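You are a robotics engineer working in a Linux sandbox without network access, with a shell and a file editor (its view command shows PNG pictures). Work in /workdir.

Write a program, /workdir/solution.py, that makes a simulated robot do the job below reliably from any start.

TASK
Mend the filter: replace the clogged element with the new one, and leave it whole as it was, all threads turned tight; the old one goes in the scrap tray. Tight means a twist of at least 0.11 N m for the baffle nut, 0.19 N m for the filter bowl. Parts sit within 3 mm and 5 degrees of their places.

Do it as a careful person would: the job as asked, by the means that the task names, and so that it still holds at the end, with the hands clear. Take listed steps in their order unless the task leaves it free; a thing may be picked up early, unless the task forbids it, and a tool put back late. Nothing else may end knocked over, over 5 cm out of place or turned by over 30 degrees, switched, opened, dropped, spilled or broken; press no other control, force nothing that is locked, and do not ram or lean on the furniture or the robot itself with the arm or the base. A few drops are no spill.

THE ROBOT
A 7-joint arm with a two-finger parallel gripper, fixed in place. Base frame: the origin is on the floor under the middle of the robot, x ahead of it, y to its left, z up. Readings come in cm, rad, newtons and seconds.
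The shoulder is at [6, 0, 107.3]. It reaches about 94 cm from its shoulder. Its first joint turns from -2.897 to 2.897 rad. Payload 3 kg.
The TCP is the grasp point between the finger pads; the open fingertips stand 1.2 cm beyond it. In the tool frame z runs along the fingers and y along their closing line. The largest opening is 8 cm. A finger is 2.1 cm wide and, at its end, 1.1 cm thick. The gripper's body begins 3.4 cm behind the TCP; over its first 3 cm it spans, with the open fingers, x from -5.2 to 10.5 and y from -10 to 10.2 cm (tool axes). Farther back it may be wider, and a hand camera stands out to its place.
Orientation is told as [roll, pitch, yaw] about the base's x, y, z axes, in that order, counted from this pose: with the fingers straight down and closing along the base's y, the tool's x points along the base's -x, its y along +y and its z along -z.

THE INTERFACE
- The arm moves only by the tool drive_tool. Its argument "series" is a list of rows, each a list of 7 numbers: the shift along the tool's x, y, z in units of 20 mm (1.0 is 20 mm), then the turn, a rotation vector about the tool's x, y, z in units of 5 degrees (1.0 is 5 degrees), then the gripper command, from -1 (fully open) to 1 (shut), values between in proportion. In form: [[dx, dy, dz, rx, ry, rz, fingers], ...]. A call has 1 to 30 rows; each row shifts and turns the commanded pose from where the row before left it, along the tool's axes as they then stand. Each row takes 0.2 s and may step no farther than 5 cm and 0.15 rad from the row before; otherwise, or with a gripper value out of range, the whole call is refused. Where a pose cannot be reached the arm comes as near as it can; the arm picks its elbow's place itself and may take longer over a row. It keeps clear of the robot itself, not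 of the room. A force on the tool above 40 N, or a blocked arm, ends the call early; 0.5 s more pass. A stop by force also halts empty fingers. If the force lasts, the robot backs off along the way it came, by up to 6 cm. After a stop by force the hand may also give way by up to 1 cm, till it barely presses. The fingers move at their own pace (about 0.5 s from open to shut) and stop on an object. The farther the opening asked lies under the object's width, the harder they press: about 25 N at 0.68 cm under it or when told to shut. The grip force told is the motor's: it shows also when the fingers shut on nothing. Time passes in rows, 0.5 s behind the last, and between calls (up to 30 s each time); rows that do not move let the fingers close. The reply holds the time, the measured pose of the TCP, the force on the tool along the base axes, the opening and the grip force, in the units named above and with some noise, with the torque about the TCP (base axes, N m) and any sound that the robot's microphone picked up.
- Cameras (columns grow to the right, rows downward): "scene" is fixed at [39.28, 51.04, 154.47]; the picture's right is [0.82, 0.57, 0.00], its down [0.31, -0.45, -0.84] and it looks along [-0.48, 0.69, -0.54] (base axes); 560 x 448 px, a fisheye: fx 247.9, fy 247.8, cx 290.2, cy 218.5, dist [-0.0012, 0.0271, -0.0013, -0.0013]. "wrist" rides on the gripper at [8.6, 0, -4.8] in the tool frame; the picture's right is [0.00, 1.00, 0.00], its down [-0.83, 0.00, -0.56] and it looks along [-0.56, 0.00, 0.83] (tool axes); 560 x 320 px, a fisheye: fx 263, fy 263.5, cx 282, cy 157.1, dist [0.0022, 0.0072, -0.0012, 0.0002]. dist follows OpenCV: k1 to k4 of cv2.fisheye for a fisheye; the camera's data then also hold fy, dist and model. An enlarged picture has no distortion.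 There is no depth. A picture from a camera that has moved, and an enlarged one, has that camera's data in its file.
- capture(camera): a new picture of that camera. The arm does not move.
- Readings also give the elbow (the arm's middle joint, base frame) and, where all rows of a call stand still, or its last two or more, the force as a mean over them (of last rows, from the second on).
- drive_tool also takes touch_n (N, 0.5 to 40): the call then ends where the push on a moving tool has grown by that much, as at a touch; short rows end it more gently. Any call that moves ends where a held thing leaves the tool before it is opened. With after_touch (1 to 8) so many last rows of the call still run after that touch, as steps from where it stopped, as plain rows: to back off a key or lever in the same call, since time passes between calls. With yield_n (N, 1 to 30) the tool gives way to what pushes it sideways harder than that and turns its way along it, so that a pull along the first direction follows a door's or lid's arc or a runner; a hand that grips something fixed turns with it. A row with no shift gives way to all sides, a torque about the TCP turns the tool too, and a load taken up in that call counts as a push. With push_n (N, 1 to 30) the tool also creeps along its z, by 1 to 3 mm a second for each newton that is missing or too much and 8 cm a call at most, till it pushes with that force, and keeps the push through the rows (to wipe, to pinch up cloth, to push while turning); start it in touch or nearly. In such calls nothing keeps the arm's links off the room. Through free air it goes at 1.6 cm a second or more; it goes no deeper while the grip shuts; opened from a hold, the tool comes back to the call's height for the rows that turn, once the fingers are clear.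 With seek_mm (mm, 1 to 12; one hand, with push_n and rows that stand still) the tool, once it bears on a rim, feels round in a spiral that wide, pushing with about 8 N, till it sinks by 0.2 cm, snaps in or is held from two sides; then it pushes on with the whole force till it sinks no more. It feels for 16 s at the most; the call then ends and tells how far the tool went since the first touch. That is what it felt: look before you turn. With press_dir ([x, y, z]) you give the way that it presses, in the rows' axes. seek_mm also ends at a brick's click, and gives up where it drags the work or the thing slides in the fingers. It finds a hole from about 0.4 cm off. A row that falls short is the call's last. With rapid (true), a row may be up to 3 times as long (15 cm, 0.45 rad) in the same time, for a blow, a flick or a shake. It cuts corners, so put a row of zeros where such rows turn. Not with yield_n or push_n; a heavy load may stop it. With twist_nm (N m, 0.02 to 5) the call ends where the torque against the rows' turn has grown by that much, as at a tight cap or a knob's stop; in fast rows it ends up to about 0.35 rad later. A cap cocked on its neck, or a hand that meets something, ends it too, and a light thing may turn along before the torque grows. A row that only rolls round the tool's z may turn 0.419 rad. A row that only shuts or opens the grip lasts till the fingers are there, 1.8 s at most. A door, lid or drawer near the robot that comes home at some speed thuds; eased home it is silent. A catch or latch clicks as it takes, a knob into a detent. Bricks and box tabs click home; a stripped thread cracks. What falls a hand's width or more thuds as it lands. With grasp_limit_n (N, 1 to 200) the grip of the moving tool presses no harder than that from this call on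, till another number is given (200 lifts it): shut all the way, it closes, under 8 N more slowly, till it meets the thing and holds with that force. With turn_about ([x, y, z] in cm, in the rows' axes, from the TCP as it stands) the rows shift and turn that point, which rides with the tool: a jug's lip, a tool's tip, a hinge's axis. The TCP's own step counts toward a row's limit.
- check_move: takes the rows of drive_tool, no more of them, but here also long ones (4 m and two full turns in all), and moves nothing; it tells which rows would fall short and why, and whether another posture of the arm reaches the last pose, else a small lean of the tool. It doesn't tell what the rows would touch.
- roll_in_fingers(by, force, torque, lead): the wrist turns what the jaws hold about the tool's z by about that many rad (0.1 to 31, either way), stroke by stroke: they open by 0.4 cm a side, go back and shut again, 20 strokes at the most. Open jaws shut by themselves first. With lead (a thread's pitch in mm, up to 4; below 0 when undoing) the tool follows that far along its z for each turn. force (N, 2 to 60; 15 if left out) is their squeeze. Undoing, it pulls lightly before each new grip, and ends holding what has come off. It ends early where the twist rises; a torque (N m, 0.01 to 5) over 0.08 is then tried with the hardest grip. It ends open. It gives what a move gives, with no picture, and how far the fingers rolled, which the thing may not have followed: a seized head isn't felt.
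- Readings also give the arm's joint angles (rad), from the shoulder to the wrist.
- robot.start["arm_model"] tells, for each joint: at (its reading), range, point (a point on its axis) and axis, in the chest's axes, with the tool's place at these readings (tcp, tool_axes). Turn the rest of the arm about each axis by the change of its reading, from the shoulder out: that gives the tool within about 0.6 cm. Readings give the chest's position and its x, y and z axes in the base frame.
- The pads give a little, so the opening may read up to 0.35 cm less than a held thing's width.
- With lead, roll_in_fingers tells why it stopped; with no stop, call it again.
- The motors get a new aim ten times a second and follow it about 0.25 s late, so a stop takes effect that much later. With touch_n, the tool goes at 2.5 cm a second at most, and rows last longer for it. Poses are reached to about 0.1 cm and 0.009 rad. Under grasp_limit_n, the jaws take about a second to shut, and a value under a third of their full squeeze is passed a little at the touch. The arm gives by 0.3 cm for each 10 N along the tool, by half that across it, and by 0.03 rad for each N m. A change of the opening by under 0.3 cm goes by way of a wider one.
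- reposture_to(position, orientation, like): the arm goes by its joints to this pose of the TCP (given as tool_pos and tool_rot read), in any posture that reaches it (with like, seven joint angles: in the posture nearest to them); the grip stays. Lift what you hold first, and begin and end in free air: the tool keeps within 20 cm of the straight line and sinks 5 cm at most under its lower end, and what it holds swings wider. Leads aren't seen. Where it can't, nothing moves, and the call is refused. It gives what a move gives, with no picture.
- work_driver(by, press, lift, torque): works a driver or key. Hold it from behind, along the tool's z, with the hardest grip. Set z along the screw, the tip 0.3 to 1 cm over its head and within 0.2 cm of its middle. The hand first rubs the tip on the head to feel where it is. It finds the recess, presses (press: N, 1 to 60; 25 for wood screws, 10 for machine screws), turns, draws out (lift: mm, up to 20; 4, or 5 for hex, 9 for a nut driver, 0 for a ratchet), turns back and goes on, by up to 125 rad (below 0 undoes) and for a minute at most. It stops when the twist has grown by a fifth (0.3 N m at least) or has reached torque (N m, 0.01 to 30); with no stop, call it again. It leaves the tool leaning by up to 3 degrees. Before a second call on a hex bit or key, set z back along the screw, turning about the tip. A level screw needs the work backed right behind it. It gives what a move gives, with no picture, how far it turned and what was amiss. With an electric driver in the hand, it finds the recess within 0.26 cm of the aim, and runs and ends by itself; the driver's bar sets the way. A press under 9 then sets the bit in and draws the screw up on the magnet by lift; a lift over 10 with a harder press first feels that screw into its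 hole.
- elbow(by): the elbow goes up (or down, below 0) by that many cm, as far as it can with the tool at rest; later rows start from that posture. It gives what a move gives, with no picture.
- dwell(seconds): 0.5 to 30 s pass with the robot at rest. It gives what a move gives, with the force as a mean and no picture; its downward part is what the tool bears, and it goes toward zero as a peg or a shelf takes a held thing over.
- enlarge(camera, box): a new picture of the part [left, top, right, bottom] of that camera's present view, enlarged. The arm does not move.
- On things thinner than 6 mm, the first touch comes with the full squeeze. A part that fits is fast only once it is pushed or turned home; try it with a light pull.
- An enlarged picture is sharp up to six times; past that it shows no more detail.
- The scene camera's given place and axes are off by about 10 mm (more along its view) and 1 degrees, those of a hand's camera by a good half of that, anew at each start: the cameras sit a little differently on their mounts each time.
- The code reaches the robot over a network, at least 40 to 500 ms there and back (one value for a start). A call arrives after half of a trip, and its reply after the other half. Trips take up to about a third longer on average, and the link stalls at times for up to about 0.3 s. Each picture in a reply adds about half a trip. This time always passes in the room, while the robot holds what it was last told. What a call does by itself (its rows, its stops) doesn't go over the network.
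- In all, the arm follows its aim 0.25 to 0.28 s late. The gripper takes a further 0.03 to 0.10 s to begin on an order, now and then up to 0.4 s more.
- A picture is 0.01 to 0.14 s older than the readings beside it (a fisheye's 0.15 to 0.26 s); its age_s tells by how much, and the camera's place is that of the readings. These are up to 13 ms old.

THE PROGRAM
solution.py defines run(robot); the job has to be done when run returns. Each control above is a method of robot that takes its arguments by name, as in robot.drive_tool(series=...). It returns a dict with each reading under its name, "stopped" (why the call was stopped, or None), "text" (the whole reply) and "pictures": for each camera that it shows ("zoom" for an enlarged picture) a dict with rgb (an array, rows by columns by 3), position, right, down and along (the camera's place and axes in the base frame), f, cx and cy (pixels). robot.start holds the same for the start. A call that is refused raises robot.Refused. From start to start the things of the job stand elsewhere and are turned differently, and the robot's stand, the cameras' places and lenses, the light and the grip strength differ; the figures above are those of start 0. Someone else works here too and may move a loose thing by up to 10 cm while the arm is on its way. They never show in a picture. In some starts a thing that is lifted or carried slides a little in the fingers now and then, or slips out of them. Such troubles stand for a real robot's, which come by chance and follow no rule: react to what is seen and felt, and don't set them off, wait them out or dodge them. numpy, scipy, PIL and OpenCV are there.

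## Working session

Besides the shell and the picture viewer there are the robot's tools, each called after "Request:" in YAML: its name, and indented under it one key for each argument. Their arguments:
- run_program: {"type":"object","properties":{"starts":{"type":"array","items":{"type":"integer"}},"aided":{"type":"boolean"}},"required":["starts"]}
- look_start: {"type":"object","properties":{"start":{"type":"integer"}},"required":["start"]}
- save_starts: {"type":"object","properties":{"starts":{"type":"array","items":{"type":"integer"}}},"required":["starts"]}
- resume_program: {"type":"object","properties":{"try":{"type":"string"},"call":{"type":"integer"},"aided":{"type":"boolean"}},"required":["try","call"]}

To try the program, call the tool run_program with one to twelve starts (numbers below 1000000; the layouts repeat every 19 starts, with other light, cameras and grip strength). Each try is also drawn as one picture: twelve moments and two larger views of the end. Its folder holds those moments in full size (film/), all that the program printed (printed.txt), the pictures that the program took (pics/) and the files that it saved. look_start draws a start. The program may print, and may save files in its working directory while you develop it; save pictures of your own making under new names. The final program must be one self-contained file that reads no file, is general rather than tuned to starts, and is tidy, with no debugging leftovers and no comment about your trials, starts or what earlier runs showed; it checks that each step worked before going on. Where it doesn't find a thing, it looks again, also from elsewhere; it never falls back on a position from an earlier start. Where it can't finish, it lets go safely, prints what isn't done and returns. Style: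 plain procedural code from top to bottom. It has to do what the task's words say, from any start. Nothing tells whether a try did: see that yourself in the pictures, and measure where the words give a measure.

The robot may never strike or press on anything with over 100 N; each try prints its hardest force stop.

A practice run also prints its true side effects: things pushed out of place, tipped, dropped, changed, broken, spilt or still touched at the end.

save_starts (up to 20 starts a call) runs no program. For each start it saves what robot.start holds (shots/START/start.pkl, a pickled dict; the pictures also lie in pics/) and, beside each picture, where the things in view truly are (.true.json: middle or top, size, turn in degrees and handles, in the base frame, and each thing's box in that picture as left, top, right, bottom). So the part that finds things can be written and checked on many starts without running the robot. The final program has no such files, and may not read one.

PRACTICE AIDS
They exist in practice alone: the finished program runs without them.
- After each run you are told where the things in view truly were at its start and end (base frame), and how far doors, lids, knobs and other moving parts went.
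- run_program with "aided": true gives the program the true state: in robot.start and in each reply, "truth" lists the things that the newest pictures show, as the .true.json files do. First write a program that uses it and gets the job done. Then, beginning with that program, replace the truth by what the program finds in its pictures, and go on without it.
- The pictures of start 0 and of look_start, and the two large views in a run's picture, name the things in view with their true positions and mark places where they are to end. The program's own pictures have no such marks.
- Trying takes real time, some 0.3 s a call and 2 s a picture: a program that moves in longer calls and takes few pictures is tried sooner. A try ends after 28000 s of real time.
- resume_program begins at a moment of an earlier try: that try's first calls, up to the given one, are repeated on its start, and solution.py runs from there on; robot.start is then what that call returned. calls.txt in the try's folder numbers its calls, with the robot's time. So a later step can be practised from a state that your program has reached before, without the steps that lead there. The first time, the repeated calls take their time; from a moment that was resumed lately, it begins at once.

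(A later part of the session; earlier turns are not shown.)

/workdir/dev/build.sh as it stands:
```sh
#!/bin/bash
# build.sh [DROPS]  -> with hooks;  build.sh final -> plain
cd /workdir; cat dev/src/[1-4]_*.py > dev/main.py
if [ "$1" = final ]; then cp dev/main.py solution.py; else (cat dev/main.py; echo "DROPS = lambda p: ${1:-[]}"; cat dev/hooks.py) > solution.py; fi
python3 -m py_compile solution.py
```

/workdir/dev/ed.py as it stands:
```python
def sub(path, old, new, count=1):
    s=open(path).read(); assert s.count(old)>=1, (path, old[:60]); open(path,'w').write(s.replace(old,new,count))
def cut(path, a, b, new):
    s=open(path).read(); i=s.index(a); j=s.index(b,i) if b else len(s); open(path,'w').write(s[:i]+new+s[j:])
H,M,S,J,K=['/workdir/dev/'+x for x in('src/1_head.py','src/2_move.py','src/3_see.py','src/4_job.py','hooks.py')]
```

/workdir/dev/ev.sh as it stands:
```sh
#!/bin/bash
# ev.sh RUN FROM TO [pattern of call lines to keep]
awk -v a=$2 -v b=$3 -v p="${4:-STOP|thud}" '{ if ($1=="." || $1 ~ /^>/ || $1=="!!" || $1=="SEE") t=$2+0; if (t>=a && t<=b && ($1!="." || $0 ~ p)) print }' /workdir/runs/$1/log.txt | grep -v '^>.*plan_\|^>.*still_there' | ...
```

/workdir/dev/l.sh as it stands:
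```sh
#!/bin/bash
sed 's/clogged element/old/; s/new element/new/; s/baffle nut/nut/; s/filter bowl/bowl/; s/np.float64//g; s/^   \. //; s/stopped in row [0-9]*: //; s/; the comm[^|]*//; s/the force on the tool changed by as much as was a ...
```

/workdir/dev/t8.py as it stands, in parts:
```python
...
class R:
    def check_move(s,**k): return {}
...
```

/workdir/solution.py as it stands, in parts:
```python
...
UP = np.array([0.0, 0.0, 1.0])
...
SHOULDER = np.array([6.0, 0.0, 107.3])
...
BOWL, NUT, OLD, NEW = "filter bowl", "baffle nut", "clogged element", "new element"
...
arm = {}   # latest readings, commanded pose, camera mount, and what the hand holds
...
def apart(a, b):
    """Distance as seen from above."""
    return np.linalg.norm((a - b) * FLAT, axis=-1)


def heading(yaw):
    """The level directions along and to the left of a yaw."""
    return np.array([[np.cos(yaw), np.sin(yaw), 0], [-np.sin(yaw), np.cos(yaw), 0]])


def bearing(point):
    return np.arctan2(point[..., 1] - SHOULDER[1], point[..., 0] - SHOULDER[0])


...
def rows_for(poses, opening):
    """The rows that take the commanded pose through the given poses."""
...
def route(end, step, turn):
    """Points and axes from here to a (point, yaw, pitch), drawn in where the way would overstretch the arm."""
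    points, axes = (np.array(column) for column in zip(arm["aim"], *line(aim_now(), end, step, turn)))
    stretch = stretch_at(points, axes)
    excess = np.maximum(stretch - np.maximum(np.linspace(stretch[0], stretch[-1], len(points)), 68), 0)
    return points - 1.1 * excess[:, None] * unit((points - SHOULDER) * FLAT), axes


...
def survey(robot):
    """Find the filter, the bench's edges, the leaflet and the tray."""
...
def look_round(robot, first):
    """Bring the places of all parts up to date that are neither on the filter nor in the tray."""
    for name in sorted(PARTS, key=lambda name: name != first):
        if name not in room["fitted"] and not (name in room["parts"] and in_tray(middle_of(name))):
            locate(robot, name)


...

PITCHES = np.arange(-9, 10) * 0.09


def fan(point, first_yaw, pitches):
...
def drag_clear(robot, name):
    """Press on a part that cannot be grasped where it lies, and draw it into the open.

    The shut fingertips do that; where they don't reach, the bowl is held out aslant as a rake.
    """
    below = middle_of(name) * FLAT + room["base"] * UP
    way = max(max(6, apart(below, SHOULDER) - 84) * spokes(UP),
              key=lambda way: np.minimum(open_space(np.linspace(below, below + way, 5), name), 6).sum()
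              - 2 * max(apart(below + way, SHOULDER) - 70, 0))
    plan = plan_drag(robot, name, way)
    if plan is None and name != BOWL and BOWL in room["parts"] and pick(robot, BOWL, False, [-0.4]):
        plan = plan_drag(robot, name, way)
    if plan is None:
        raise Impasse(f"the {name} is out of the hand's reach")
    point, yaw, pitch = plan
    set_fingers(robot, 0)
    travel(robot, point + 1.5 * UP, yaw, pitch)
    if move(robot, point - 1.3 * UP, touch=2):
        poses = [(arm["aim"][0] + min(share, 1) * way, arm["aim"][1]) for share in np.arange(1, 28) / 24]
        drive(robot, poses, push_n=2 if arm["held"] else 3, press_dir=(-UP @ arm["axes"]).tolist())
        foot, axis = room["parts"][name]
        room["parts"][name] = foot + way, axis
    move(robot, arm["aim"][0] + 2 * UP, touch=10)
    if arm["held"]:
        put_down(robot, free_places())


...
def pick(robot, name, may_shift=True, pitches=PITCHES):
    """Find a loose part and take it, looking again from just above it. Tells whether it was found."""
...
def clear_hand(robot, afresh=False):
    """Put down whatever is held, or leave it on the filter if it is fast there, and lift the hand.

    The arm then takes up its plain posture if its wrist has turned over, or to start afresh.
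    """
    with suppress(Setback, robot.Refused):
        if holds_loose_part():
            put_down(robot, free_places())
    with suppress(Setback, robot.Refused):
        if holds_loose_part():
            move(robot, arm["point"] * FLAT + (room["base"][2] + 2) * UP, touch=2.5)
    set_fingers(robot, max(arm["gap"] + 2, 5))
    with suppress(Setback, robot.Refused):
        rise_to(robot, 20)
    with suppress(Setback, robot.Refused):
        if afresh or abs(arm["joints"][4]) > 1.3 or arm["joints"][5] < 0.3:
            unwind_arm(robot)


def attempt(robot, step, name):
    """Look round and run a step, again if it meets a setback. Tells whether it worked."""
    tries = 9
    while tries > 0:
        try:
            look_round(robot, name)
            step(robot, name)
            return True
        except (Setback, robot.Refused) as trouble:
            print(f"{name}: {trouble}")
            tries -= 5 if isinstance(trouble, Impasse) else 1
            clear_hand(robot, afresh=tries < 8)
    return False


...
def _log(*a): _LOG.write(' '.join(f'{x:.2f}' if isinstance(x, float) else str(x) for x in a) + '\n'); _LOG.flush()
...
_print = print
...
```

```bash
cd /workdir; for a in "032_start7 768 1082" "032_start26 297 545" "032_start54 719 1037"; do echo "== $a"; bash dev/ev.sh $a 'drag_clear<|STOP|thud|unwind' | grep -v "plan_release\|locate\|NEAR\|still_there" | sed 's/scores \[\(([^)]*)\)[^]]*\]/\1/' | cut -c1-200 | head -48; done
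```

```text
== 032_start7 768 1082
 SEE 771.40 pic 51 new rad 3.00 OK (0.87, 0) at [23.67 91.5 76. ] yaw 0.00 err [ 0.07 -0.2 -0. ] true tilt 0 -91.00
 SEE 778.70 pic 52 bowl rad 6.90 OK (0.79, 0) at [34.58 38.87 78.6 ] yaw 0.00 err [ 0.08 -0.03 -0. ] true tilt 0 -36.00
> 778.70 pick new
 SEE 789.50 pic 53 new rad 3.00 OK (0.86, 0) at [23.65 91.52 76. ] yaw 0.00 err [ 0.05 -0.18 -0. ] true tilt 0 -91.00
 = plan_grasp None
>> 789.50 drag_clear new
 = plan_drag None
>>> 789.50 pick bowl False
 SEE 797.80 pic 54 bowl rad 6.90 OK (0.79, 0) at [34.53 38.87 78.6 ] yaw 0.00 err [ 0.03 -0.03 -0. ] true tilt 0 -36.00
 = plan_grasp (([34.53, 38.87, 80.4 ]), 1.72, -0.4, 7.10, [])
 = plan_drag None
!! 819.60 drag_clear Impasse the new is out of the hand's reach
!! 819.60 pick Impasse the new is out of the hand's reach
> 819.60 clear_hand
>> 819.60 put_down
826.10 follow< p [34.69 39.08 80.53] r [ 0.01 -0.41 1.72] F [-0.6 -0.2 0.5] g 4.92 34.20 q [ 2.68 -0.96 -2.08 2.42 -1.47 0.39 0.04] STOP touch| off [ 0.84 -0.01 1.74] tilt 0 yaw -36.00
852.10 unwind_arm<clear_hand p [ 28.78 44.51 109.02] r [0. 0. 1.1] F [-0.6 0.2 -0.7] g 7.99 0.10 q [ 1.13 -0.15 -0.03 2.2 -0. 1.1 0. ] 
 SEE 859.40 pic 56 new rad 3.00 OK (0.88, 0) at [23.7 91.54 76. ] yaw 0.00 err [ 0.1 -0.16 -0. ] true tilt 0 -91.00
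 SEE 866.80 pic 57 bowl rad 6.90 OK (0.8, 0) at [34.65 38.93 78.6 ] yaw 0.00 err [ 0.05 -0.07 -0. ] true tilt 0 -36.00
> 866.80 pick new
 SEE 878.50 pic 58 new rad 3.00 OK (0.85, 0) at [23.69 91.57 76. ] yaw 0.00 err [ 0.09 -0.13 -0. ] true tilt 0 -91.00
 = plan_grasp None
>> 878.50 drag_clear new
 = plan_drag None
>>> 878.50 pick bowl False
 SEE 887.20 pic 59 bowl rad 6.90 OK (0.79, 0) at [34.68 38.97 78.6 ] yaw 0.00 err [ 0.08 -0.03 -0. ] true tilt 0 -36.00
 = plan_grasp (([34.68, 38.97, 80.4 ]), 1.72, -0.4, 7.10, [])
904.90 follow< p [34.66 38.78 83.51] r [ 0.01 -0.4 1.73] F [-0.1 -0.5 0.2] g 7.09 0.10 q [ 1.07 0.26 -0.09 2.48 1.24 0.31 -1.92] STOP touch
!! 905.90 pick Setback the bowl could not be grasped
!! 905.90 drag_clear Setback the bowl could not be grasped
!! 905.90 pick Setback the bowl could not be grasped
> 905.90 clear_hand
923.70 unwind_arm<clear_hand p [ 28.8 44.52 109.07] r [ 0. -0. 1.09] F [ 0.6 0.2 -0.2] g 7.99 0.10 q [ 1. -0.16 0.09 2.2 0.02 1.1 -0.01] 
 SEE 930.80 pic 61 new rad 3.00 OK (0.87, 0) at [23.65 91.55 76. ] yaw 0.00 err [ 0.05 -0.15 -0. ] true tilt 0 -91.00
 SEE 938.20 pic 62 bowl rad 6.90 OK (0.7, 0) at [28.91 36.63 78.6 ] yaw 0.00 err [ 0.01 -0.07 -0. ] true tilt 0 -36.00
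 SEE 947.00 pic 63 bowl rad 6.90 OK (0.79, 0) at [28.88 36.72 78.6 ] yaw 0.00 err [-0.02 0.02 -0. ] true tilt 0 -36.00
> 947.00 pick new
 SEE 959.30 pic 64 new rad 3.00 OK (0.85, 0) at [23.68 91.49 76. ] yaw 0.00 err [ 0.08 -0.21 -0. ] true tilt 0 -91.00
 = plan_grasp None
>> 959.30 drag_clear new
 = plan_drag None
>>> 959.30 pick bowl False
 SEE 967.90 pic 65 bowl rad 6.90 OK (0.8, 0) at [28.92 36.66 78.6 ] yaw 0.00 err [ 0.02 -0.04 -0. ] true tilt 0 -36.00
 = plan_grasp (([28.92, 36.66, 80.4 ]), 2.05, -0.4, 7.26, [])
 = plan_drag (([22.98, 88.59, 82.93]), 4.52, 0.80)
993.50 set_fingers<drag_clear<pick p [29.05 36.59 81.96] r [-0. -0.41 2.06] F [ 1. 0.2 -0.9] g 4.88 33.80 q [ 1.39 0.23 -0.36 2.58 1.32 0.43 -2.25] | off [ 0.58 -0. 1.67] tilt 0 yaw -36.00
1004.70 follow< p [22.93 88.5 82.9 ] r [-0. 0.81 -1.77] F [ 0.4 -0.7 0.4] g 4.84 32.00 q [ 1.32 1.38 0.1 0.79 -0.24 0.17 -3. ] STOP touch| off [ 0.4 -0.02 1.73] tilt 70 yaw 139.00
1010.70 drag_clear<pick<_bring p [21.9 79.32 82.3 ] r [-0. 0.81 -1.77] F [-0.1 0.4 -0.1] g 4.82 32.40 q [ 1.37 1.02 -0.05 1.51 -0.3 -0.2 -2.84] | off [ 0.53 -0.01 1.72] tilt 72 yaw 142.00
== 032_start26 297 545
 SEE 297.20 pic 21 new rad 3.00 OK (0.85, 0) at [28.31 87.89 76.13] yaw 0.00 err [ 0.01 -0.21 0.13] true tilt 0 -33.00
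 SEE 302.10 pic 22 new rad 3.00 OK (0.84, 0) at [28.28 87.92 76.13] yaw 0.00 err [-0.02 -0.18 0.13] true tilt 0 -33.00
 SEE 310.00 pic 23 bowl rad 6.90 OK (0.77, 0) at [34.58 38.75 78.73] yaw 0.00 err [ 0.08 -0.05 0.13] true tilt 0 158.00
> 310.00 pick new
 SEE 322.30 pic 24 new rad 3.00 OK (0.83, 0) at [28.31 87.93 76.13] yaw 0.00 err [ 0.01 -0.17 0.13] true tilt 0 -33.00
 = plan_grasp None
>> 322.30 drag_clear new
 = plan_drag None
>>> 322.30 pick bowl False
 SEE 334.20 pic 25 bowl rad 6.90 OK (0.76, 0) at [34.53 38.75 78.73] yaw 0.00 err [ 0.03 -0.05 0.13] true tilt 0 158.00
 = plan_grasp (([34.53, 38.75, 80.53]), 1.72, -0.4, 7.10, [])
 = plan_drag None
!! 358.30 drag_clear Impasse the new is out of the hand's reach
!! 358.30 pick Impasse the new is out of the hand's reach
> 358.30 clear_hand
>> 358.30 put_down
368.00 follow< p [34.61 38.76 80.51] r [-0. -0.4 1.72] F [ 0. -1. 0.1] g 4.84 36.00 q [ 2.68 -0.94 -2.09 2.43 -1.48 0.38 0.05] STOP touch| off [ 0.52 -0.02 1.85] tilt 0 yaw 158.00
395.40 unwind_arm<clear_hand p [ 28.78 44.51 109.17] r [0. 0. 1.1] F [-0.3 0.4 0. ] g 8.00 0.10 q [ 1.13 -0.16 -0.04 2.19 -0.01 1.1 0. ] 
 SEE 403.80 pic 27 new rad 3.00 OK (0.85, 0) at [28.33 87.93 76.13] yaw 0.00 err [ 0.03 -0.17 0.13] true tilt 0 -33.00
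 SEE 411.60 pic 28 bowl rad 6.90 OK (0.76, 0) at [34.57 38.97 78.73] yaw 0.00 err [-0.03 -0.03 0.13] true tilt 0 158.00
> 411.60 pick new
 SEE 425.20 pic 29 new rad 3.00 OK (0.84, 0) at [28.29 87.93 76.13] yaw 0.00 err [-0.01 -0.17 0.13] true tilt 0 -33.00
 = plan_grasp None
>> 425.20 drag_clear new
 = plan_drag None
>>> 425.20 pick bowl False
 SEE 438.20 pic 30 bowl rad 6.90 OK (0.77, 0) at [34.56 38.94 78.73] yaw 0.00 err [-0.04 -0.06 0.13] true tilt 0 158.00
 = plan_grasp (([34.56, 38.94, 80.53]), 1.72, -0.4, 7.10, [])
 = plan_drag (([27.3 , 85.09, 83.12]), 4.46, 0.80)
465.00 set_fingers<drag_clear<pick p [34.58 38.83 82.09] r [ 0. -0.4 1.72] F [-0.7 -1.4 -0.9] g 4.86 36.40 q [ 1.11 0.3 -0.11 2.46 1.32 0.3 -1.98] | off [0.6 0.05 1.91] tilt 0 yaw 158.00
476.90 follow< p [27.38 85.1 82.82] r [ 0. 0.81 -1.82] F [ 0.5 -0.5 1. ] g 4.85 36.30 q [ 1.2 1.25 0.14 1.03 -0.56 0.07 -2.74] STOP touch| off [ 0.54 -0.01 1.9 ] tilt 70 yaw -26.00
483.00 drag_clear<pick<_bring p [26.66 78.42 82.93] r [ 0. 0.82 -1.82] F [-1. 0.2 2.2] g 4.85 36.40 q [ 1.3 1.02 -0.09 1.47 -0.59 -0.19 -2.55] | off [0.58 0.01 1.83] tilt 71 yaw -26.00
>>> 485.10 put_down
494.90 follow< p [34.73 38.99 80.63] r [-0.01 -0.4 -2.34] F [0.1 0.6 0.3] g 4.85 35.80 q [ 0.59 0.49 0.33 2.14 -0.13 0.94 -2.93] STOP touch| off [ 0.6 -0.02 1.84] tilt 2 yaw -76.00
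 SEE 508.60 pic 32 new rad 3.00 OK (0.85, 0) at [27.65 82.32 76.13] yaw 0.00 err [ 0.05 -0.18 0.13] true tilt 0 -33.00
 = plan_grasp (([27.65, 82.32, 77.18]), 1.31, -0.54, 4.57, [])
> 528.10 put_down
== 032_start54 719 1037
 SEE 724.90 pic 48 new rad 3.00 OK (0.88, 0) at [32.92 89.56 75.9 ] yaw 0.00 err [ 0.02 -0.14 -0.1 ] true tilt 0 -37.00
 SEE 732.40 pic 49 bowl rad 6.90 OK (0.81, 0) at [41.94 45.98 78.5 ] yaw 0.00 err [ 0.04 -0.02 -0.1 ] true tilt 0 116.00
> 732.40 pick new
 SEE 744.90 pic 50 new rad 3.00 OK (0.9, 0) at [32.88 89.62 75.9 ] yaw 0.00 err [-0.02 -0.08 -0.1 ] true tilt 0 -37.00
 = plan_grasp None
>> 744.90 drag_clear new
 = plan_drag None
>>> 744.90 pick bowl False
 SEE 754.10 pic 51 bowl rad 6.90 OK (0.79, 0) at [41.92 45.97 78.5 ] yaw 0.00 err [ 0.02 -0.03 -0.1 ] true tilt 0 116.00
 = plan_grasp (([41.92, 45.97, 80.3 ]), 1.16, -0.4, 7.12, [])
 = plan_drag (([32.18, 86.64, 82.77]), 4.42, 0.80)
778.90 set_fingers<drag_clear<pick p [41.89 45.79 82.02] r [ 0.01 -0.41 1.16] F [-0.2 0.3 -0.2] g 4.88 25.90 q [ 0.61 0.5 0.29 2.33 0.12 -0.05 -0.45] | off [ 0.67 -0.01 1.59] tilt 1 yaw 116.00
783.70 follow<follow<travel p [38.41 60.14 93.64] r [0.01 0.01 2.3 ] F [-1.8 1.2 -0.8] g 0.01 19.60 q [ 0.79 0.58 0.34 1.63 -0.24 0.98 -1.08] STOP the held thing left the tool| off [-2.85 8.74 17.04] 
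!! 783.70 drag_clear Setback the bowl slipped out of the fingers
!! 783.70 pick Setback the bowl slipped out of the fingers
> 783.70 clear_hand
 SEE 793.40 pic 53 new rad 3.00 OK (0.89, 0) at [32.89 89.55 75.9 ] yaw 0.00 err [-0.01 -0.15 -0.1 ] true tilt 0 -37.00
 SEE 800.00 pic 54 bowl rad 6.90 OK (0.7, 94) at [30. 56.17 76.45] yaw 172.74 err [-0.1 -0.03 -0.15] true tilt 94 71.00
 SEE 809.40 pic 55 bowl rad 6.90 OK (0.74, 94) at [29.97 56.16 76.45] yaw 172.74 err [-0.13 -0.04 -0.15] true tilt 94 71.00
> 809.40 pick new
 SEE 823.70 pic 56 new rad 3.00 OK (0.9, 0) at [32.94 89.57 75.9 ] yaw 0.00 err [ 0.04 -0.13 -0.1 ] true tilt 0 -37.00
 = plan_grasp None
>> 823.70 drag_clear new
 = plan_drag None
>>> 823.70 pick bowl False
 SEE 831.70 pic 57 bowl rad 6.90 OK (0.73, 94) at [29.94 56.18 76.45] yaw 172.74 err [-0.16 -0.02 -0.15] true tilt 94 71.00
 = plan_grasp (([28.16, 56.41, 76.33]), -0.12, -0.4, 7.27, [])
 = plan_drag None
!! 858.50 drag_clear Impasse the new is out of the hand's reach
!! 858.50 pick Impasse the new is out of the hand's reach
> 858.50 clear_hand
>> 858.50 put_down
866.90 follow< p [39.09 46.4 80.83] r [-0.01 0.81 -0.13] F [-0.2 0.7 0.8] g 4.88 25.80 q [0.5 0.78 0.31 1.71 0.41 1.25 0.67] STOP touch| off [-1.81 0.04 0.33] tilt 25 yaw 153.00
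892.80 unwind_arm<clear_hand p [ 30.71 43.48 108.89] r [-0. 0. 1.06] F [ 1.1 -0.5 0. ] g 7.98 0.10 q [ 0.97 -0.15 0.08 2.2 0.01 1.1 -0.01] 
 SEE 901.30 pic 59 new rad 3.00 OK (0.9, 0) at [32.93 89.59 75.9 ] yaw 0.00 err [ 0.03 -0.11 -0.1 ] true tilt 0 -37.00
 SEE 908.80 pic 60 bowl rad 6.90 OK (0.8, 0) at [42.44 45.88 78.5 ] yaw 0.00 err [ 0.04 -0.12 -0.1 ] true tilt 0 155.00
> 908.80 pick new
 SEE 921.70 pic 61 new rad 3.00 OK (0.89, 0) at [32.91 89.61 75.9 ] yaw 0.00 err [ 0.01 -0.09 -0.1 ] true tilt 0 -37.00
 = plan_grasp None
>> 921.70 drag_clear new
 = plan_drag None
>>> 921.70 pick bowl False
 SEE 931.00 pic 62 bowl rad 6.90 OK (0.79, 0) at [42.42 45.89 78.5 ] yaw 0.00 err [ 0.02 -0.11 -0.1 ] true tilt 0 155.00
 = plan_grasp (([42.42, 45.89, 80.3 ]), 1.16, -0.4, 7.13, [])
 = plan_drag (([32.25, 86.77, 82.86]), 4.42, 0.80)
957.50 set_fingers<drag_clear<pick p [42.56 45.83 81.82] r [-0. -0.4 1.17] F [-0.2 -0.1 -0.2] g 4.91 26.20 q [ 0.68 0.5 0.25 2.3 0.33 -0.03 -0.62] | off [ 0.55 -0.01 1.53] tilt 0 yaw 155.00
970.70 follow< p [32.24 86.89 82.75] r [-0.01 0.81 -1.87] F [0.4 0.5 0.2] g 4.91 25.90 q [ 1.09 1.55 0.53 0.54 -0.82 0.34 -2.86] STOP touch| off [0.48 0.03 1.59] tilt 69 yaw -18.00
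976.80 drag_clear<pick<_bring p [28.76 77.93 82.81] r [-0.01 0.81 -1.87] F [0.7 0.2 1.4] g 4.91 26.00 q [ 1.2 1.04 -0.04 1.34 -1.17 -0.11 -2.01] | off [ 0.54 -0. 1.6 ] tilt 70 yaw -18.00
```

```bash
cd /workdir/dev; cat > /tmp/e.py <<'EOF'
from ed import *
sub(J, 'PITCHES = np.arange(-9, 10) * 0.09\n', 'PITCHES = np.arange(-9, 10) * 0.09\nRAKE_PITCHES = [-0.4]  # the bowl is taken aslant when it is to serve as a rake\n')
sub(J, 'pick(robot, BOWL, False, [-0.4])', 'pick(robot, BOWL, False, RAKE_PITCHES)')
sub(J, '''    The arm then takes up its plain posture if its wrist has turned over, or to start afresh.''', '''    The arm then takes up its plain posture if its shoulder or wrist has turned over, or to start afresh.''')
sub(J, '''        if afresh or abs(arm["joints"][4]) > 1.3 or arm["joints"][5] < 0.3:
''', '''        _, _, upper_arm, _, forearm, wrist, _ = arm["joints"]
        if afresh or abs(upper_arm) > 1.6 or abs(forearm) > 1.3 or wrist < 0.3:
''')
sub(J, 'tries -= 5 if', 'tries -= 4 if')
EOF
PYTHONPATH=. python3 /tmp/e.py; bash build.sh final; cd ..; awk 'length>120' solution.py; wc -l solution.py; python3 -m pyflakes solution.py 2>&1 | head; diff dev/solution_026.py solution.py; grep -n -i "start\b\|trial\|debug\|truth\|open(" solution.py
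```

```text
1333 solution.py
python3.13: No module named pyflakes
411,419c411,418
< def unwind_wrist(robot):
<     """If the wrist has turned over, bring it back to its plain posture, high over the bench."""
<     if abs(arm["joints"][4]) > 1.3 or arm["joints"][5] < 0.3:
<         with suppress(Setback):
<             rise_to(robot, 34)
<         turn = float(bearing(room["base"]))
<         point = SHOULDER * FLAT + 50 * heading(turn)[0] + (room["base"][2] + 35) * UP
<         note(robot.reposture_to(position=point.tolist(), orientation=[0, 0, turn], like=[turn, 0, 0, 2.2, 0, 1, 0]))
<         arm["aim"] = arm["point"], arm["axes"]
---
> def unwind_arm(robot):
>     """Bring the arm back to its plain posture, high over the bench."""
>     with suppress(Setback):
>         rise_to(robot, 34)
>     turn = float(bearing(room["base"]))
>     point = SHOULDER * FLAT + 50 * heading(turn)[0] + (room["base"][2] + 35) * UP
>     note(robot.reposture_to(position=point.tolist(), orientation=[0, 0, turn], like=[turn, 0, 0, 2.2, 0, 1, 0]))
>     arm["aim"] = arm["point"], arm["axes"]
838a838
> RAKE_PITCHES = [-0.4]  # the bowl is taken aslant when it is to serve as a rake
868c868
< def plan_grasp(robot, name, may_shift):
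---
> def plan_grasp(robot, name, may_shift, pitches):
872c872
<     yaws, pitches, axes = fan(middle, np.arctan2(axis[1], axis[0]) if abs(axis[2]) < 0.7 else bearing(middle), PITCHES)
---
>     yaws, pitches, axes = fan(middle, np.arctan2(axis[1], axis[0]) if abs(axis[2]) < 0.7 else bearing(middle), pitches)
903,907c903,905
< def drag_clear(robot, name):
<     """Press the shut fingertips on a part that cannot be grasped where it lies, and draw it into the open."""
<     (foot, axis), below = room["parts"][name], middle_of(name) * FLAT + room["base"] * UP
<     way = max(6 * spokes(UP), key=lambda way: np.minimum(open_space(np.linspace(below, below + way, 5), name), 6).sum()
<               - 2 * max(apart(below + way, SHOULDER) - 70, 0))
---
> def plan_drag(robot, name, way):
>     """The pose in which the shut fingertips bear on a part, or the held bowl's rim just behind it; or None."""
>     below, held = middle_of(name) * FLAT + room["base"] * UP, arm["held"]
909,911c907,913
<     tips = 1.2 * axes[..., 2] - 1.05 * np.sign(pitches)[:, None] * axes[..., 0]
<     points = below * FLAT + skin(name, foot, axis)[:, 2].max() * UP - tips
<     hands = [hand_at(points + share * way, axes, 0.0) for share in (0, 0.5, 1)]
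---
>     tips, costs = 1.2 * axes[..., 2] - 1.05 * np.sign(pitches)[:, None] * axes[..., 0], pitches ** 2
>     if held:
>         lean = axes @ held["axis"]
>         tips = axes @ held["foot"] + PARTS[BOWL]["radius"] * unit(lean * lean[:, 2:] - 1.001 * UP) + 2 * unit(way)
>         costs = np.where((lean @ unit(way) > 0.7) & (lean[:, 2] > 0.25), -lean @ way, np.inf)
>     points = below * FLAT + skin(name, *room["parts"][name])[:, 2].max() * UP - tips
>     hands = [hand_at(points + share * way, axes, arm["gap"] if held else 0.0) for share in (0, 0.5, 1)]
913c915
<     costs = np.where(spare > 0.3, pitches ** 2 + 0.4 * np.maximum(1.5 - spare, 0) ** 2, np.inf)
---
>     costs += np.where(spare > 0.3, 0.4 * np.maximum(1.5 - spare, 0) ** 2, np.inf)
915c917,932
<     if best is None:
---
>     return None if best is None else (points[best], yaws[best], pitches[best])
> 
> 
> def drag_clear(robot, name):
>     """Press on a part that cannot be grasped where it lies, and draw it into the open.
> 
>     The shut fingertips do that; where they don't reach, the bowl is held out aslant as a rake.
>     """
>     below = middle_of(name) * FLAT + room["base"] * UP
>     way = max(max(6, apart(below, SHOULDER) - 84) * spokes(UP),
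>               key=lambda way: np.minimum(open_space(np.linspace(below, below + way, 5), name), 6).sum()
>               - 2 * max(apart(below + way, SHOULDER) - 70, 0))
>     plan = plan_drag(robot, name, way)
>     if plan is None and name != BOWL and BOWL in room["parts"] and pick(robot, BOWL, False, RAKE_PITCHES):
>         plan = plan_drag(robot, name, way)
>     if plan is None:
916a934
>     point, yaw, pitch = plan
918,921c936,940
<     travel(robot, points[best] + 1.5 * UP, yaws[best], pitches[best])
<     if move(robot, points[best] - UP, touch=2):
<         poses = [(arm["aim"][0] + min(share, 1) * way, arm["aim"][1]) for share in np.arange(1, 21) / 17]
<         drive(robot, poses, push_n=3, press_dir=(-UP @ arm["axes"]).tolist())
---
>     travel(robot, point + 1.5 * UP, yaw, pitch)
>     if move(robot, point - 1.3 * UP, touch=2):
>         poses = [(arm["aim"][0] + min(share, 1) * way, arm["aim"][1]) for share in np.arange(1, 28) / 24]
>         drive(robot, poses, push_n=2 if arm["held"] else 3, press_dir=(-UP @ arm["axes"]).tolist())
>         foot, axis = room["parts"][name]
923a943,944
>     if arm["held"]:
>         put_down(robot, free_places())
949c970
< def pick(robot, name, may_shift=True):
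---
> def pick(robot, name, may_shift=True, pitches=PITCHES):
955c976
<         grasp = plan_grasp(robot, name, may_shift)
---
>         grasp = plan_grasp(robot, name, may_shift, pitches)
1246,1247c1267,1271
< def clear_hand(robot):
<     """Put down whatever is held, or leave it on the filter if it is fast there, and lift the hand."""
---
> def clear_hand(robot, afresh=False):
>     """Put down whatever is held, or leave it on the filter if it is fast there, and lift the hand.
> 
>     The arm then takes up its plain posture if its shoulder or wrist has turned over, or to start afresh.
>     """
1258c1282,1284
<         unwind_wrist(robot)
---
>         _, _, upper_arm, _, forearm, wrist, _ = arm["joints"]
>         if afresh or abs(upper_arm) > 1.6 or abs(forearm) > 1.3 or wrist < 0.3:
>             unwind_arm(robot)
1271,1272c1297,1298
<             tries -= 5 if isinstance(trouble, Impasse) else 1
<             clear_hand(robot)
---
>             tries -= 4 if isinstance(trouble, Impasse) else 1
>             clear_hand(robot, afresh=tries < 8)
286:    (start, _), (point, axes) = arm["aim"], poses[-1]
288:    if "row's line" in stopped and np.linalg.norm(point - start) > 0.01:
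289:        way = unit(point - start)
290:        point = start + way * (way @ (arm["point"] - start))
557:    start, radius = arm["point"], np.clip(apart(arm["point"], SHOULDER), 40, 55)
560:            turn = np.clip(bearing(start) + swing, -2.4, 2.4)
562:                move(robot, SHOULDER * FLAT + radius * heading(azimuth)[0] + (start[2] + 3) * UP, azimuth, 0)
1227:    """Start a part on its thread, run it down and turn it tight."""
1270:    The arm then takes up its plain posture if its shoulder or wrist has turned over, or to start afresh.
1321:    note(robot.start)
1322:    lens = robot.start["pictures"]["wrist"]
```

```bash
cd /workdir; cp solution.py dev/solution_033.py; cp -r dev/src dev/src_033; rm -f runs/032*/shots.pkl; ls runs | sed 's/.*start//' | sort -n | uniq | tr '\n' ' '
```

```text
0 1 2 3 4 5 6 7 8 9 10 11 12 13 14 15 16 17 18 19 20 21 22 23 24 25 26 27 28 30 31 32 33 34 35 36 37 38 39 40 41 42 43 44 45 46 47 48 49 50 51 52 53 54 55 57 58 59 60 61 62 63 64 65 66 67 68 69 70 71 72 73 74 75 76 77 78 79 80 81 82 83 100 101 102 103 104 105 106 107 108 109 110 111 
```

Request:
run_program:
  starts: [112,113,114,115,116,117,118,119,120,121,122,123]

```text
start 112: the program ran to its end; ended at 760 s after 526 calls; force stops 0; side effects: none; picture: runs/033_start112/film.png
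truly, at the start (base frame, cm): new element middle [43.3, 71.3, 76.0], turned 143.0 degrees; baffle nut middle [48.8, 55.9, 84.5], turned -45.0 degrees; filter bowl middle [48.8, 55.9, 84.2], turned -45.0 degrees; clogged element middle [48.8, 55.9, 81.6], turned -45.0 degrees; scrap tray top [68.6, 37.5, 74.5], turned -45.0 degrees
truly, at the end (base frame, cm): new element middle [48.8, 55.9, 81.6], turned 142.0 degrees; baffle nut middle [48.8, 55.9, 84.5], turned 170.0 degrees; filter bowl middle [48.8, 55.9, 84.2], turned -180.0 degrees; clogged element middle [68.6, 37.5, 76.5], turned -46.0 degrees; scrap tray top [68.6, 37.5, 74.5], turned -45.0 degrees; scrap tray middle [68.6, 37.5, 75.5], turned -45.0 degrees; leaflet middle [76.0, 72.9, 87.3], turned -29.0 degrees
The filter is mended.

start 113: the program ran to its end; ended at 920 s after 515 calls; force stops 0; side effects: none; picture: runs/033_start113/film.png
truly, at the start (base frame, cm): new element middle [20.0, 55.7, 76.0], turned 38.0 degrees; baffle nut middle [41.7, 48.8, 84.5], turned -45.0 degrees; filter bowl middle [41.7, 48.8, 84.2], turned -45.0 degrees; clogged element middle [41.7, 48.8, 81.6], turned -45.0 degrees; scrap tray top [61.5, 30.4, 74.5], turned -45.0 degrees
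truly, at the end (base frame, cm): new element middle [41.7, 48.8, 81.6], turned 38.0 degrees; baffle nut middle [41.7, 48.8, 84.5], turned 144.0 degrees; filter bowl middle [41.7, 48.8, 84.2], turned 171.0 degrees; clogged element middle [61.6, 30.4, 76.5], turned -45.0 degrees; scrap tray top [61.5, 30.4, 74.5], turned -45.0 degrees; scrap tray middle [61.5, 30.4, 75.5], turned -45.0 degrees
The filter is mended.

start 114: the program ran to its end; ended at 768 s after 531 calls; force stops 0; side effects: none; picture: runs/033_start114/film.png
truly, at the start (base frame, cm): new element middle [27.7, 70.8, 76.0], turned 81.0 degrees; baffle nut middle [38.2, 59.4, 84.5], turned -45.0 degrees; filter bowl middle [38.2, 59.4, 84.2], turned -45.0 degrees; clogged element middle [38.2, 59.4, 81.6], turned -45.0 degrees; scrap tray top [58.0, 41.0, 74.5], turned -45.0 degrees
truly, at the end (base frame, cm): new element middle [38.1, 59.4, 81.6], turned 78.0 degrees; baffle nut middle [38.2, 59.4, 84.5], turned 56.0 degrees; filter bowl middle [38.2, 59.4, 84.2], turned 163.0 degrees; clogged element middle [58.1, 41.1, 76.5], turned -44.0 degrees; scrap tray top [58.0, 41.0, 74.5], turned -45.0 degrees; scrap tray middle [58.0, 41.0, 75.5], turned -45.0 degrees; leaflet middle [61.7, 66.1, 87.3], turned -51.0 degrees
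The filter is mended.

start 115: the program ran to its end; ended at 796 s after 526 calls; force stops 0; side effects: none; picture: runs/033_start115/film.png
truly, at the start (base frame, cm): new element middle [82.6, 12.9, 76.0], turned -36.0 degrees; baffle nut middle [69.0, 10.0, 84.5], turned -90.0 degrees; filter bowl middle [69.0, 10.0, 84.2], turned -90.0 degrees; clogged element middle [69.0, 10.0, 81.6], turned -90.0 degrees; scrap tray top [70.0, -17.0, 74.5], turned -90.0 degrees; scrap tray middle [70.0, -17.0, 75.5], turned -90.0 degrees
truly, at the end (base frame, cm): new element middle [69.0, 10.0, 81.6], turned -37.0 degrees; baffle nut middle [69.0, 10.0, 84.5], turned -171.0 degrees; filter bowl middle [69.0, 10.0, 84.2], turned 99.0 degrees; clogged element middle [69.9, -17.0, 76.5], turned -91.0 degrees; scrap tray top [70.0, -17.0, 74.5], turned -90.0 degrees; scrap tray middle [70.0, -17.0, 75.5], turned -90.0 degrees
The filter is mended.

start 116: the program ran to its end; ended at 747 s after 510 calls; force stops 0; side effects: none; picture: runs/033_start116/film.png
truly, at the start (base frame, cm): new element middle [43.3, 54.8, 76.0], turned 174.0 degrees; baffle nut middle [55.8, 55.9, 84.5], turned -45.0 degrees; filter bowl middle [55.8, 55.9, 84.2], turned -45.0 degrees; clogged element middle [55.8, 55.9, 81.6], turned -45.0 degrees; scrap tray top [75.6, 37.5, 74.5], turned -45.0 degrees
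truly, at the end (base frame, cm): new element middle [55.9, 55.9, 81.6], turned 174.0 degrees; baffle nut middle [55.8, 55.9, 84.5], turned -167.0 degrees; filter bowl middle [55.8, 55.9, 84.2], turned 168.0 degrees; clogged element middle [75.8, 37.7, 76.5], turned -45.0 degrees; scrap tray top [75.6, 37.5, 74.5], turned -45.0 degrees; scrap tray middle [75.6, 37.5, 75.5], turned -45.0 degrees; leaflet middle [70.0, 75.3, 87.3], turned -33.0 degrees
The filter is mended.

start 117: the program ran to its end; ended at 752 s after 545 calls; force stops 0; side effects: none; picture: runs/033_start117/film.png
truly, at the start (base frame, cm): new element middle [30.9, 56.3, 76.0], turned -117.0 degrees; baffle nut middle [45.3, 52.3, 84.5], turned -45.0 degrees; filter bowl middle [45.3, 52.3, 84.2], turned -45.0 degrees; clogged element middle [45.3, 52.3, 81.6], turned -45.0 degrees; scrap tray top [65.1, 33.9, 74.5], turned -45.0 degrees
truly, at the end (base frame, cm): new element middle [45.2, 52.4, 81.6], turned -117.0 degrees; baffle nut middle [45.3, 52.3, 84.5], turned -176.0 degrees; filter bowl middle [45.3, 52.3, 84.2], turned 173.0 degrees; clogged element middle [65.1, 33.9, 76.5], turned -55.0 degrees; scrap tray top [65.1, 33.9, 74.5], turned -45.0 degrees; scrap tray middle [65.1, 33.9, 75.5], turned -45.0 degrees
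The filter is mended.

start 118: the program ran to its end; ended at 823 s after 511 calls; force stops 0; side effects: none; picture: runs/033_start118/film.png
truly, at the start (base frame, cm): new element middle [26.1, 59.8, 76.0], turned 136.0 degrees; baffle nut middle [48.8, 55.9, 84.5], turned -45.0 degrees; filter bowl middle [48.8, 55.9, 84.2], turned -45.0 degrees; clogged element middle [48.8, 55.9, 81.6], turned -45.0 degrees; scrap tray top [68.6, 37.5, 74.5], turned -45.0 degrees
truly, at the end (base frame, cm): new element middle [48.8, 55.9, 81.6], turned 134.0 degrees; baffle nut middle [48.8, 55.9, 84.5], turned -151.0 degrees; filter bowl middle [48.8, 55.9, 84.2], turned 167.0 degrees; clogged element middle [68.6, 37.5, 76.5], turned -45.0 degrees; scrap tray top [68.6, 37.5, 74.5], turned -45.0 degrees; scrap tray middle [68.6, 37.5, 75.5], turned -45.0 degrees
The filter is mended.

start 119: the program ran to its end; ended at 874 s after 565 calls; force stops 0; side effects: none; picture: runs/033_start119/film.png
truly, at the start (base frame, cm): new element middle [35.7, 59.8, 76.0], turned -95.0 degrees; baffle nut middle [45.2, 66.5, 84.5], turned -45.0 degrees; filter bowl middle [45.2, 66.5, 84.2], turned -45.0 degrees; clogged element middle [45.2, 66.5, 81.6], turned -45.0 degrees; scrap tray top [65.0, 48.1, 74.5], turned -45.0 degrees
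truly, at the end (base frame, cm): new element middle [45.2, 66.5, 81.6], turned -96.0 degrees; baffle nut middle [45.2, 66.5, 84.5], turned -172.0 degrees; filter bowl middle [45.2, 66.5, 84.2], turned 169.0 degrees; clogged element middle [65.1, 48.1, 76.5], turned -45.0 degrees; scrap tray top [65.0, 48.1, 74.5], turned -45.0 degrees; scrap tray middle [65.0, 48.1, 75.5], turned -45.0 degrees
filter bowl: no place to look from is in reach
filter bowl: no place to look from is in reach
The filter is mended.

start 120: the program ran to its end; ended at 1060 s after 689 calls; force stops 1, the hardest at 41 N; side effects: none; picture: runs/033_start120/film.png
truly, at the start (base frame, cm): new element middle [43.0, 70.0, 76.0], turned -25.0 degrees; baffle nut middle [52.3, 52.3, 84.5], turned -45.0 degrees; filter bowl middle [52.3, 52.3, 84.2], turned -45.0 degrees; clogged element middle [52.3, 52.3, 81.6], turned -45.0 degrees; scrap tray top [72.1, 33.9, 74.5], turned -45.0 degrees
truly, at the end (base frame, cm): new element middle [52.3, 52.4, 81.6], turned -27.0 degrees; baffle nut middle [52.3, 52.3, 84.5], turned 79.0 degrees; filter bowl middle [52.3, 52.3, 84.2], turned 169.0 degrees; clogged element middle [72.0, 34.0, 76.5], turned -45.0 degrees; scrap tray top [72.1, 33.9, 74.5], turned -45.0 degrees; scrap tray middle [72.1, 33.9, 75.5], turned -45.0 degrees; leaflet middle [87.1, 72.2, 87.3], turned -50.0 degrees
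baffle nut: the baffle nut slipped out of the fingers
The filter is mended.

start 121: the program ran to its end; ended at 956 s after 548 calls; force stops 0; side effects: none; picture: runs/033_start121/film.png
truly, at the start (base frame, cm): new element middle [26.3, 81.5, 76.0], turned -25.0 degrees; baffle nut middle [34.6, 55.9, 84.5], turned -45.0 degrees; filter bowl middle [34.6, 55.9, 84.2], turned -45.0 degrees; clogged element middle [34.6, 55.9, 81.6], turned -45.0 degrees; scrap tray top [54.4, 37.5, 74.5], turned -45.0 degrees
truly, at the end (base frame, cm): new element middle [34.7, 55.9, 81.6], turned -25.0 degrees; baffle nut middle [34.6, 55.9, 84.5], turned 105.0 degrees; filter bowl middle [34.6, 55.9, 84.2], turned 167.0 degrees; clogged element middle [54.5, 37.5, 76.5], turned -45.0 degrees; scrap tray top [54.4, 37.5, 74.5], turned -45.0 degrees; scrap tray middle [54.4, 37.5, 75.5], turned -45.0 degrees
The filter is mended.

start 122: the program ran to its end; ended at 809 s after 526 calls; force stops 0; side effects: none; picture: runs/033_start122/film.png
truly, at the start (base frame, cm): new element middle [28.0, 70.6, 76.0], turned 136.0 degrees; baffle nut middle [38.2, 59.4, 84.5], turned -45.0 degrees; filter bowl middle [38.2, 59.4, 84.2], turned -45.0 degrees; clogged element middle [38.2, 59.4, 81.6], turned -45.0 degrees; scrap tray top [58.0, 41.0, 74.5], turned -45.0 degrees; scrap tray middle [58.0, 41.0, 75.5], turned -45.0 degrees
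truly, at the end (base frame, cm): new element middle [38.1, 59.4, 81.6], turned 135.0 degrees; baffle nut middle [38.2, 59.4, 84.5], turned 67.0 degrees; filter bowl middle [38.2, 59.4, 84.2], turned 169.0 degrees; clogged element middle [58.1, 41.0, 76.5], turned -45.0 degrees; scrap tray top [58.0, 41.0, 74.5], turned -45.0 degrees; scrap tray middle [58.0, 41.0, 75.5], turned -45.0 degrees; leaflet middle [60.6, 77.6, 87.3], turned -57.0 degrees
The filter is mended.

start 123: the program ran to its end; ended at 744 s after 518 calls; force stops 0; side effects: none; picture: runs/033_start123/film.png
truly, at the start (base frame, cm): new element middle [32.8, 68.5, 76.0], turned 131.0 degrees; baffle nut middle [41.7, 55.9, 84.5], turned -45.0 degrees; filter bowl middle [41.7, 55.9, 84.2], turned -45.0 degrees; clogged element middle [41.7, 55.9, 81.6], turned -45.0 degrees; scrap tray top [61.5, 37.5, 74.5], turned -45.0 degrees
truly, at the end (base frame, cm): new element middle [41.7, 55.8, 81.6], turned 131.0 degrees; baffle nut middle [41.7, 55.9, 84.5], turned 66.0 degrees; filter bowl middle [41.7, 55.9, 84.2], turned 169.0 degrees; clogged element middle [61.6, 37.5, 76.5], turned -45.0 degrees; scrap tray top [61.5, 37.5, 74.5], turned -45.0 degrees; scrap tray middle [61.5, 37.5, 75.5], turned -45.0 degrees
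The filter is mended.
```

```bash
cd /workdir; awk '{print $4}' runs/033_start119/calls.txt | uniq -c | awk '$2!="drive_tool" && ($1>3 || $2=="reposture_to")' ; grep -n "reposture" runs/033_start119/calls.txt; n=$(grep -n reposture runs/033_start119/calls.txt | head -1 | cut -d: -f1); sed -n "$((n-45)),$((n+3))p" runs/033_start119/calls.txt | tr '\n' ';'; ls runs/033_start119
```

```text
      8 check_move
      8 check_move
      1 reposture_to
64:64 66.2 s reposture_to
19 17.3 s check_move;20 20.6 s drive_tool;21 21.5 s drive_tool;22 21.7 s enlarge;23 22.1 s check_move;24 25.4 s drive_tool;25 26.3 s drive_tool;26 26.6 s enlarge;27 27.0 s check_move;28 30.5 s drive_tool;29 31.4 s drive_tool;30 31.6 s enlarge;31 32.0 s check_move;32 35.3 s drive_tool;33 36.2 s drive_tool;34 36.5 s enlarge;35 37.1 s check_move;36 40.6 s drive_tool;37 41.5 s drive_tool;38 41.7 s capture;39 44.1 s drive_tool;40 44.3 s check_move;41 47.3 s drive_tool;42 48.5 s drive_tool;43 49.5 s drive_tool;44 49.7 s capture;45 54.9 s check_move;46 55.1 s check_move;47 55.3 s check_move;48 55.4 s check_move;49 55.7 s check_move;50 55.9 s check_move;51 56.1 s check_move;52 56.3 s check_move;53 57.6 s drive_tool;54 59.0 s drive_tool;55 59.2 s check_move;56 59.4 s check_move;57 59.6 s check_move;58 59.8 s check_move;59 60.0 s check_move;60 60.2 s check_move;61 60.4 s check_move;62 60.7 s check_move;63 62.0 s drive_tool;64 66.2 s reposture_to;65 67.6 s drive_tool;66 67.8 s check_move;67 70.6 s drive_tool;calls.txt
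film
film.png
pics
printed.txt
solution.py
```

View /workdir/runs/033_start119/film.png

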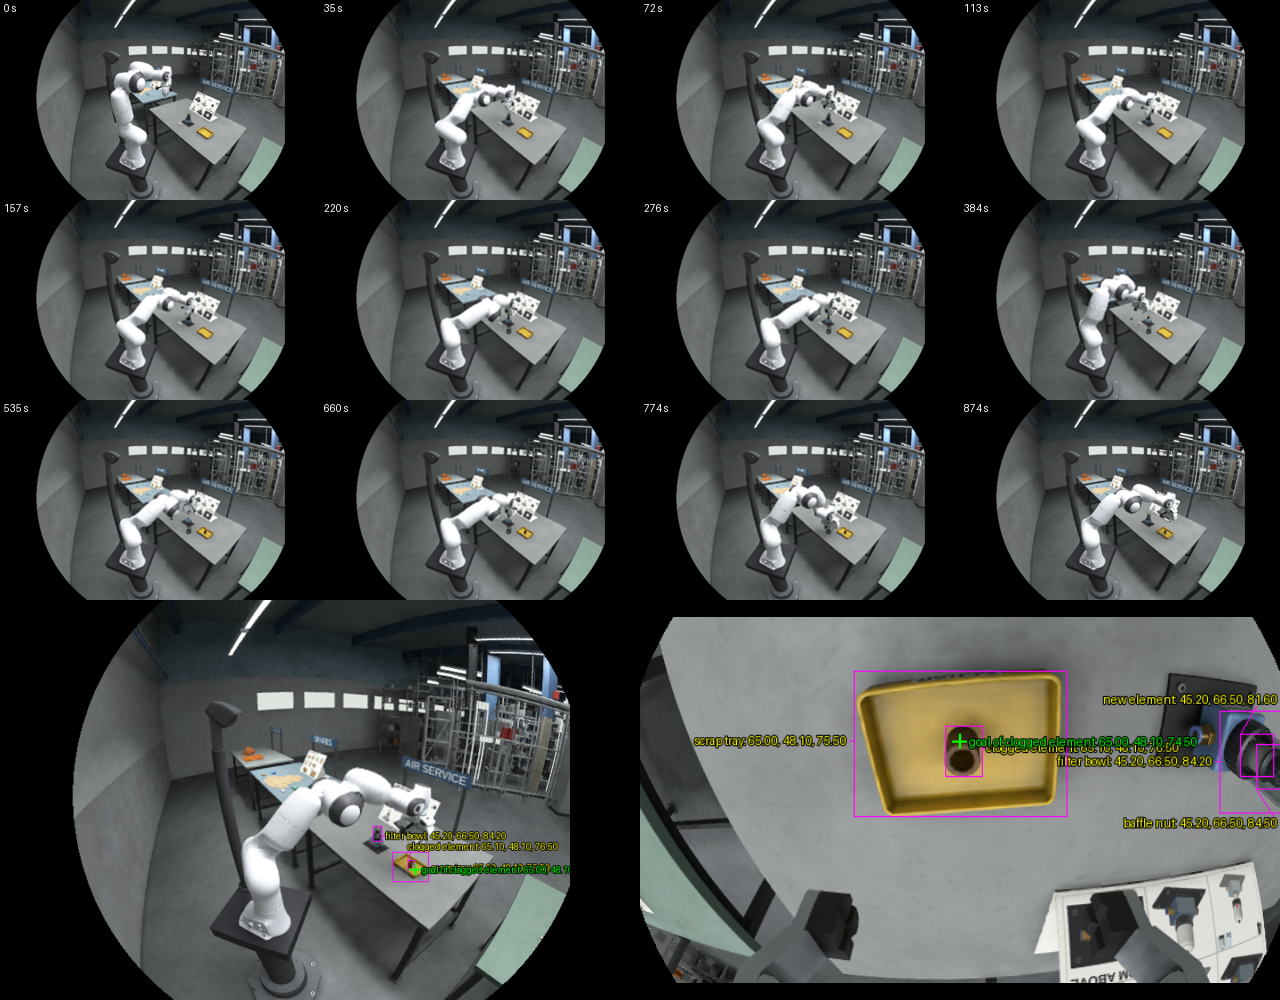

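View /workdir/runs/033_start120/film.png

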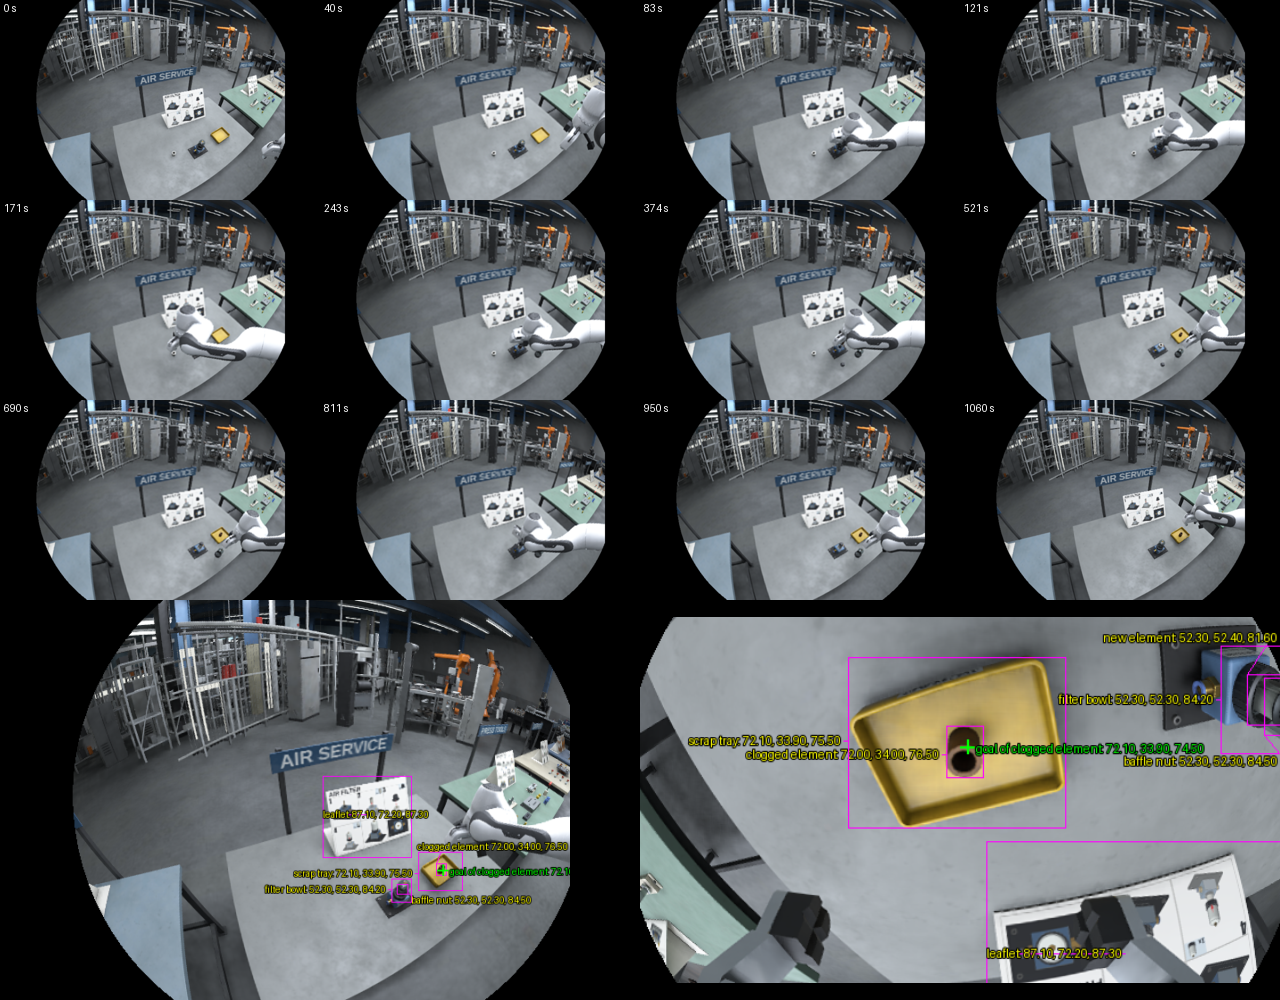

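```bash
cd /workdir; cat > dev/hooks_reach.py <<'EOF'

# ---- practice: why does a check fall short?
def in_reach(robot, point, yaw, pitch):
    points, axes = route((point + 6 * UP + 0.6 * heading(bearing(point))[0], yaw, pitch), 15, 0.5)
    poses = [*zip(points[1:], axes[1:]), (points[-1] - 6 * UP, axes[-1])]
    r = robot.check_move(series=rows_for(poses, arm["opening"]))
    ok = "would fall short" not in r
    _log('CHECK', ok, point, 'R', float(apart(point, SHOULDER)), 'turn', float(yaw - bearing(point)), 'pitch', float(pitch), 'rows', len(poses), '' if ok else r)
    return ok
def mend(robot):
    survey(robot)
    for _ in range(2):
        try: look_round(robot, BOWL)
        except Setback as e: _print(e); break
    return []
EOF
bash dev/build.sh; cat dev/hooks_reach.py >> solution.py; python3 -m py_compile solution.py
```

```text
(no output)
```

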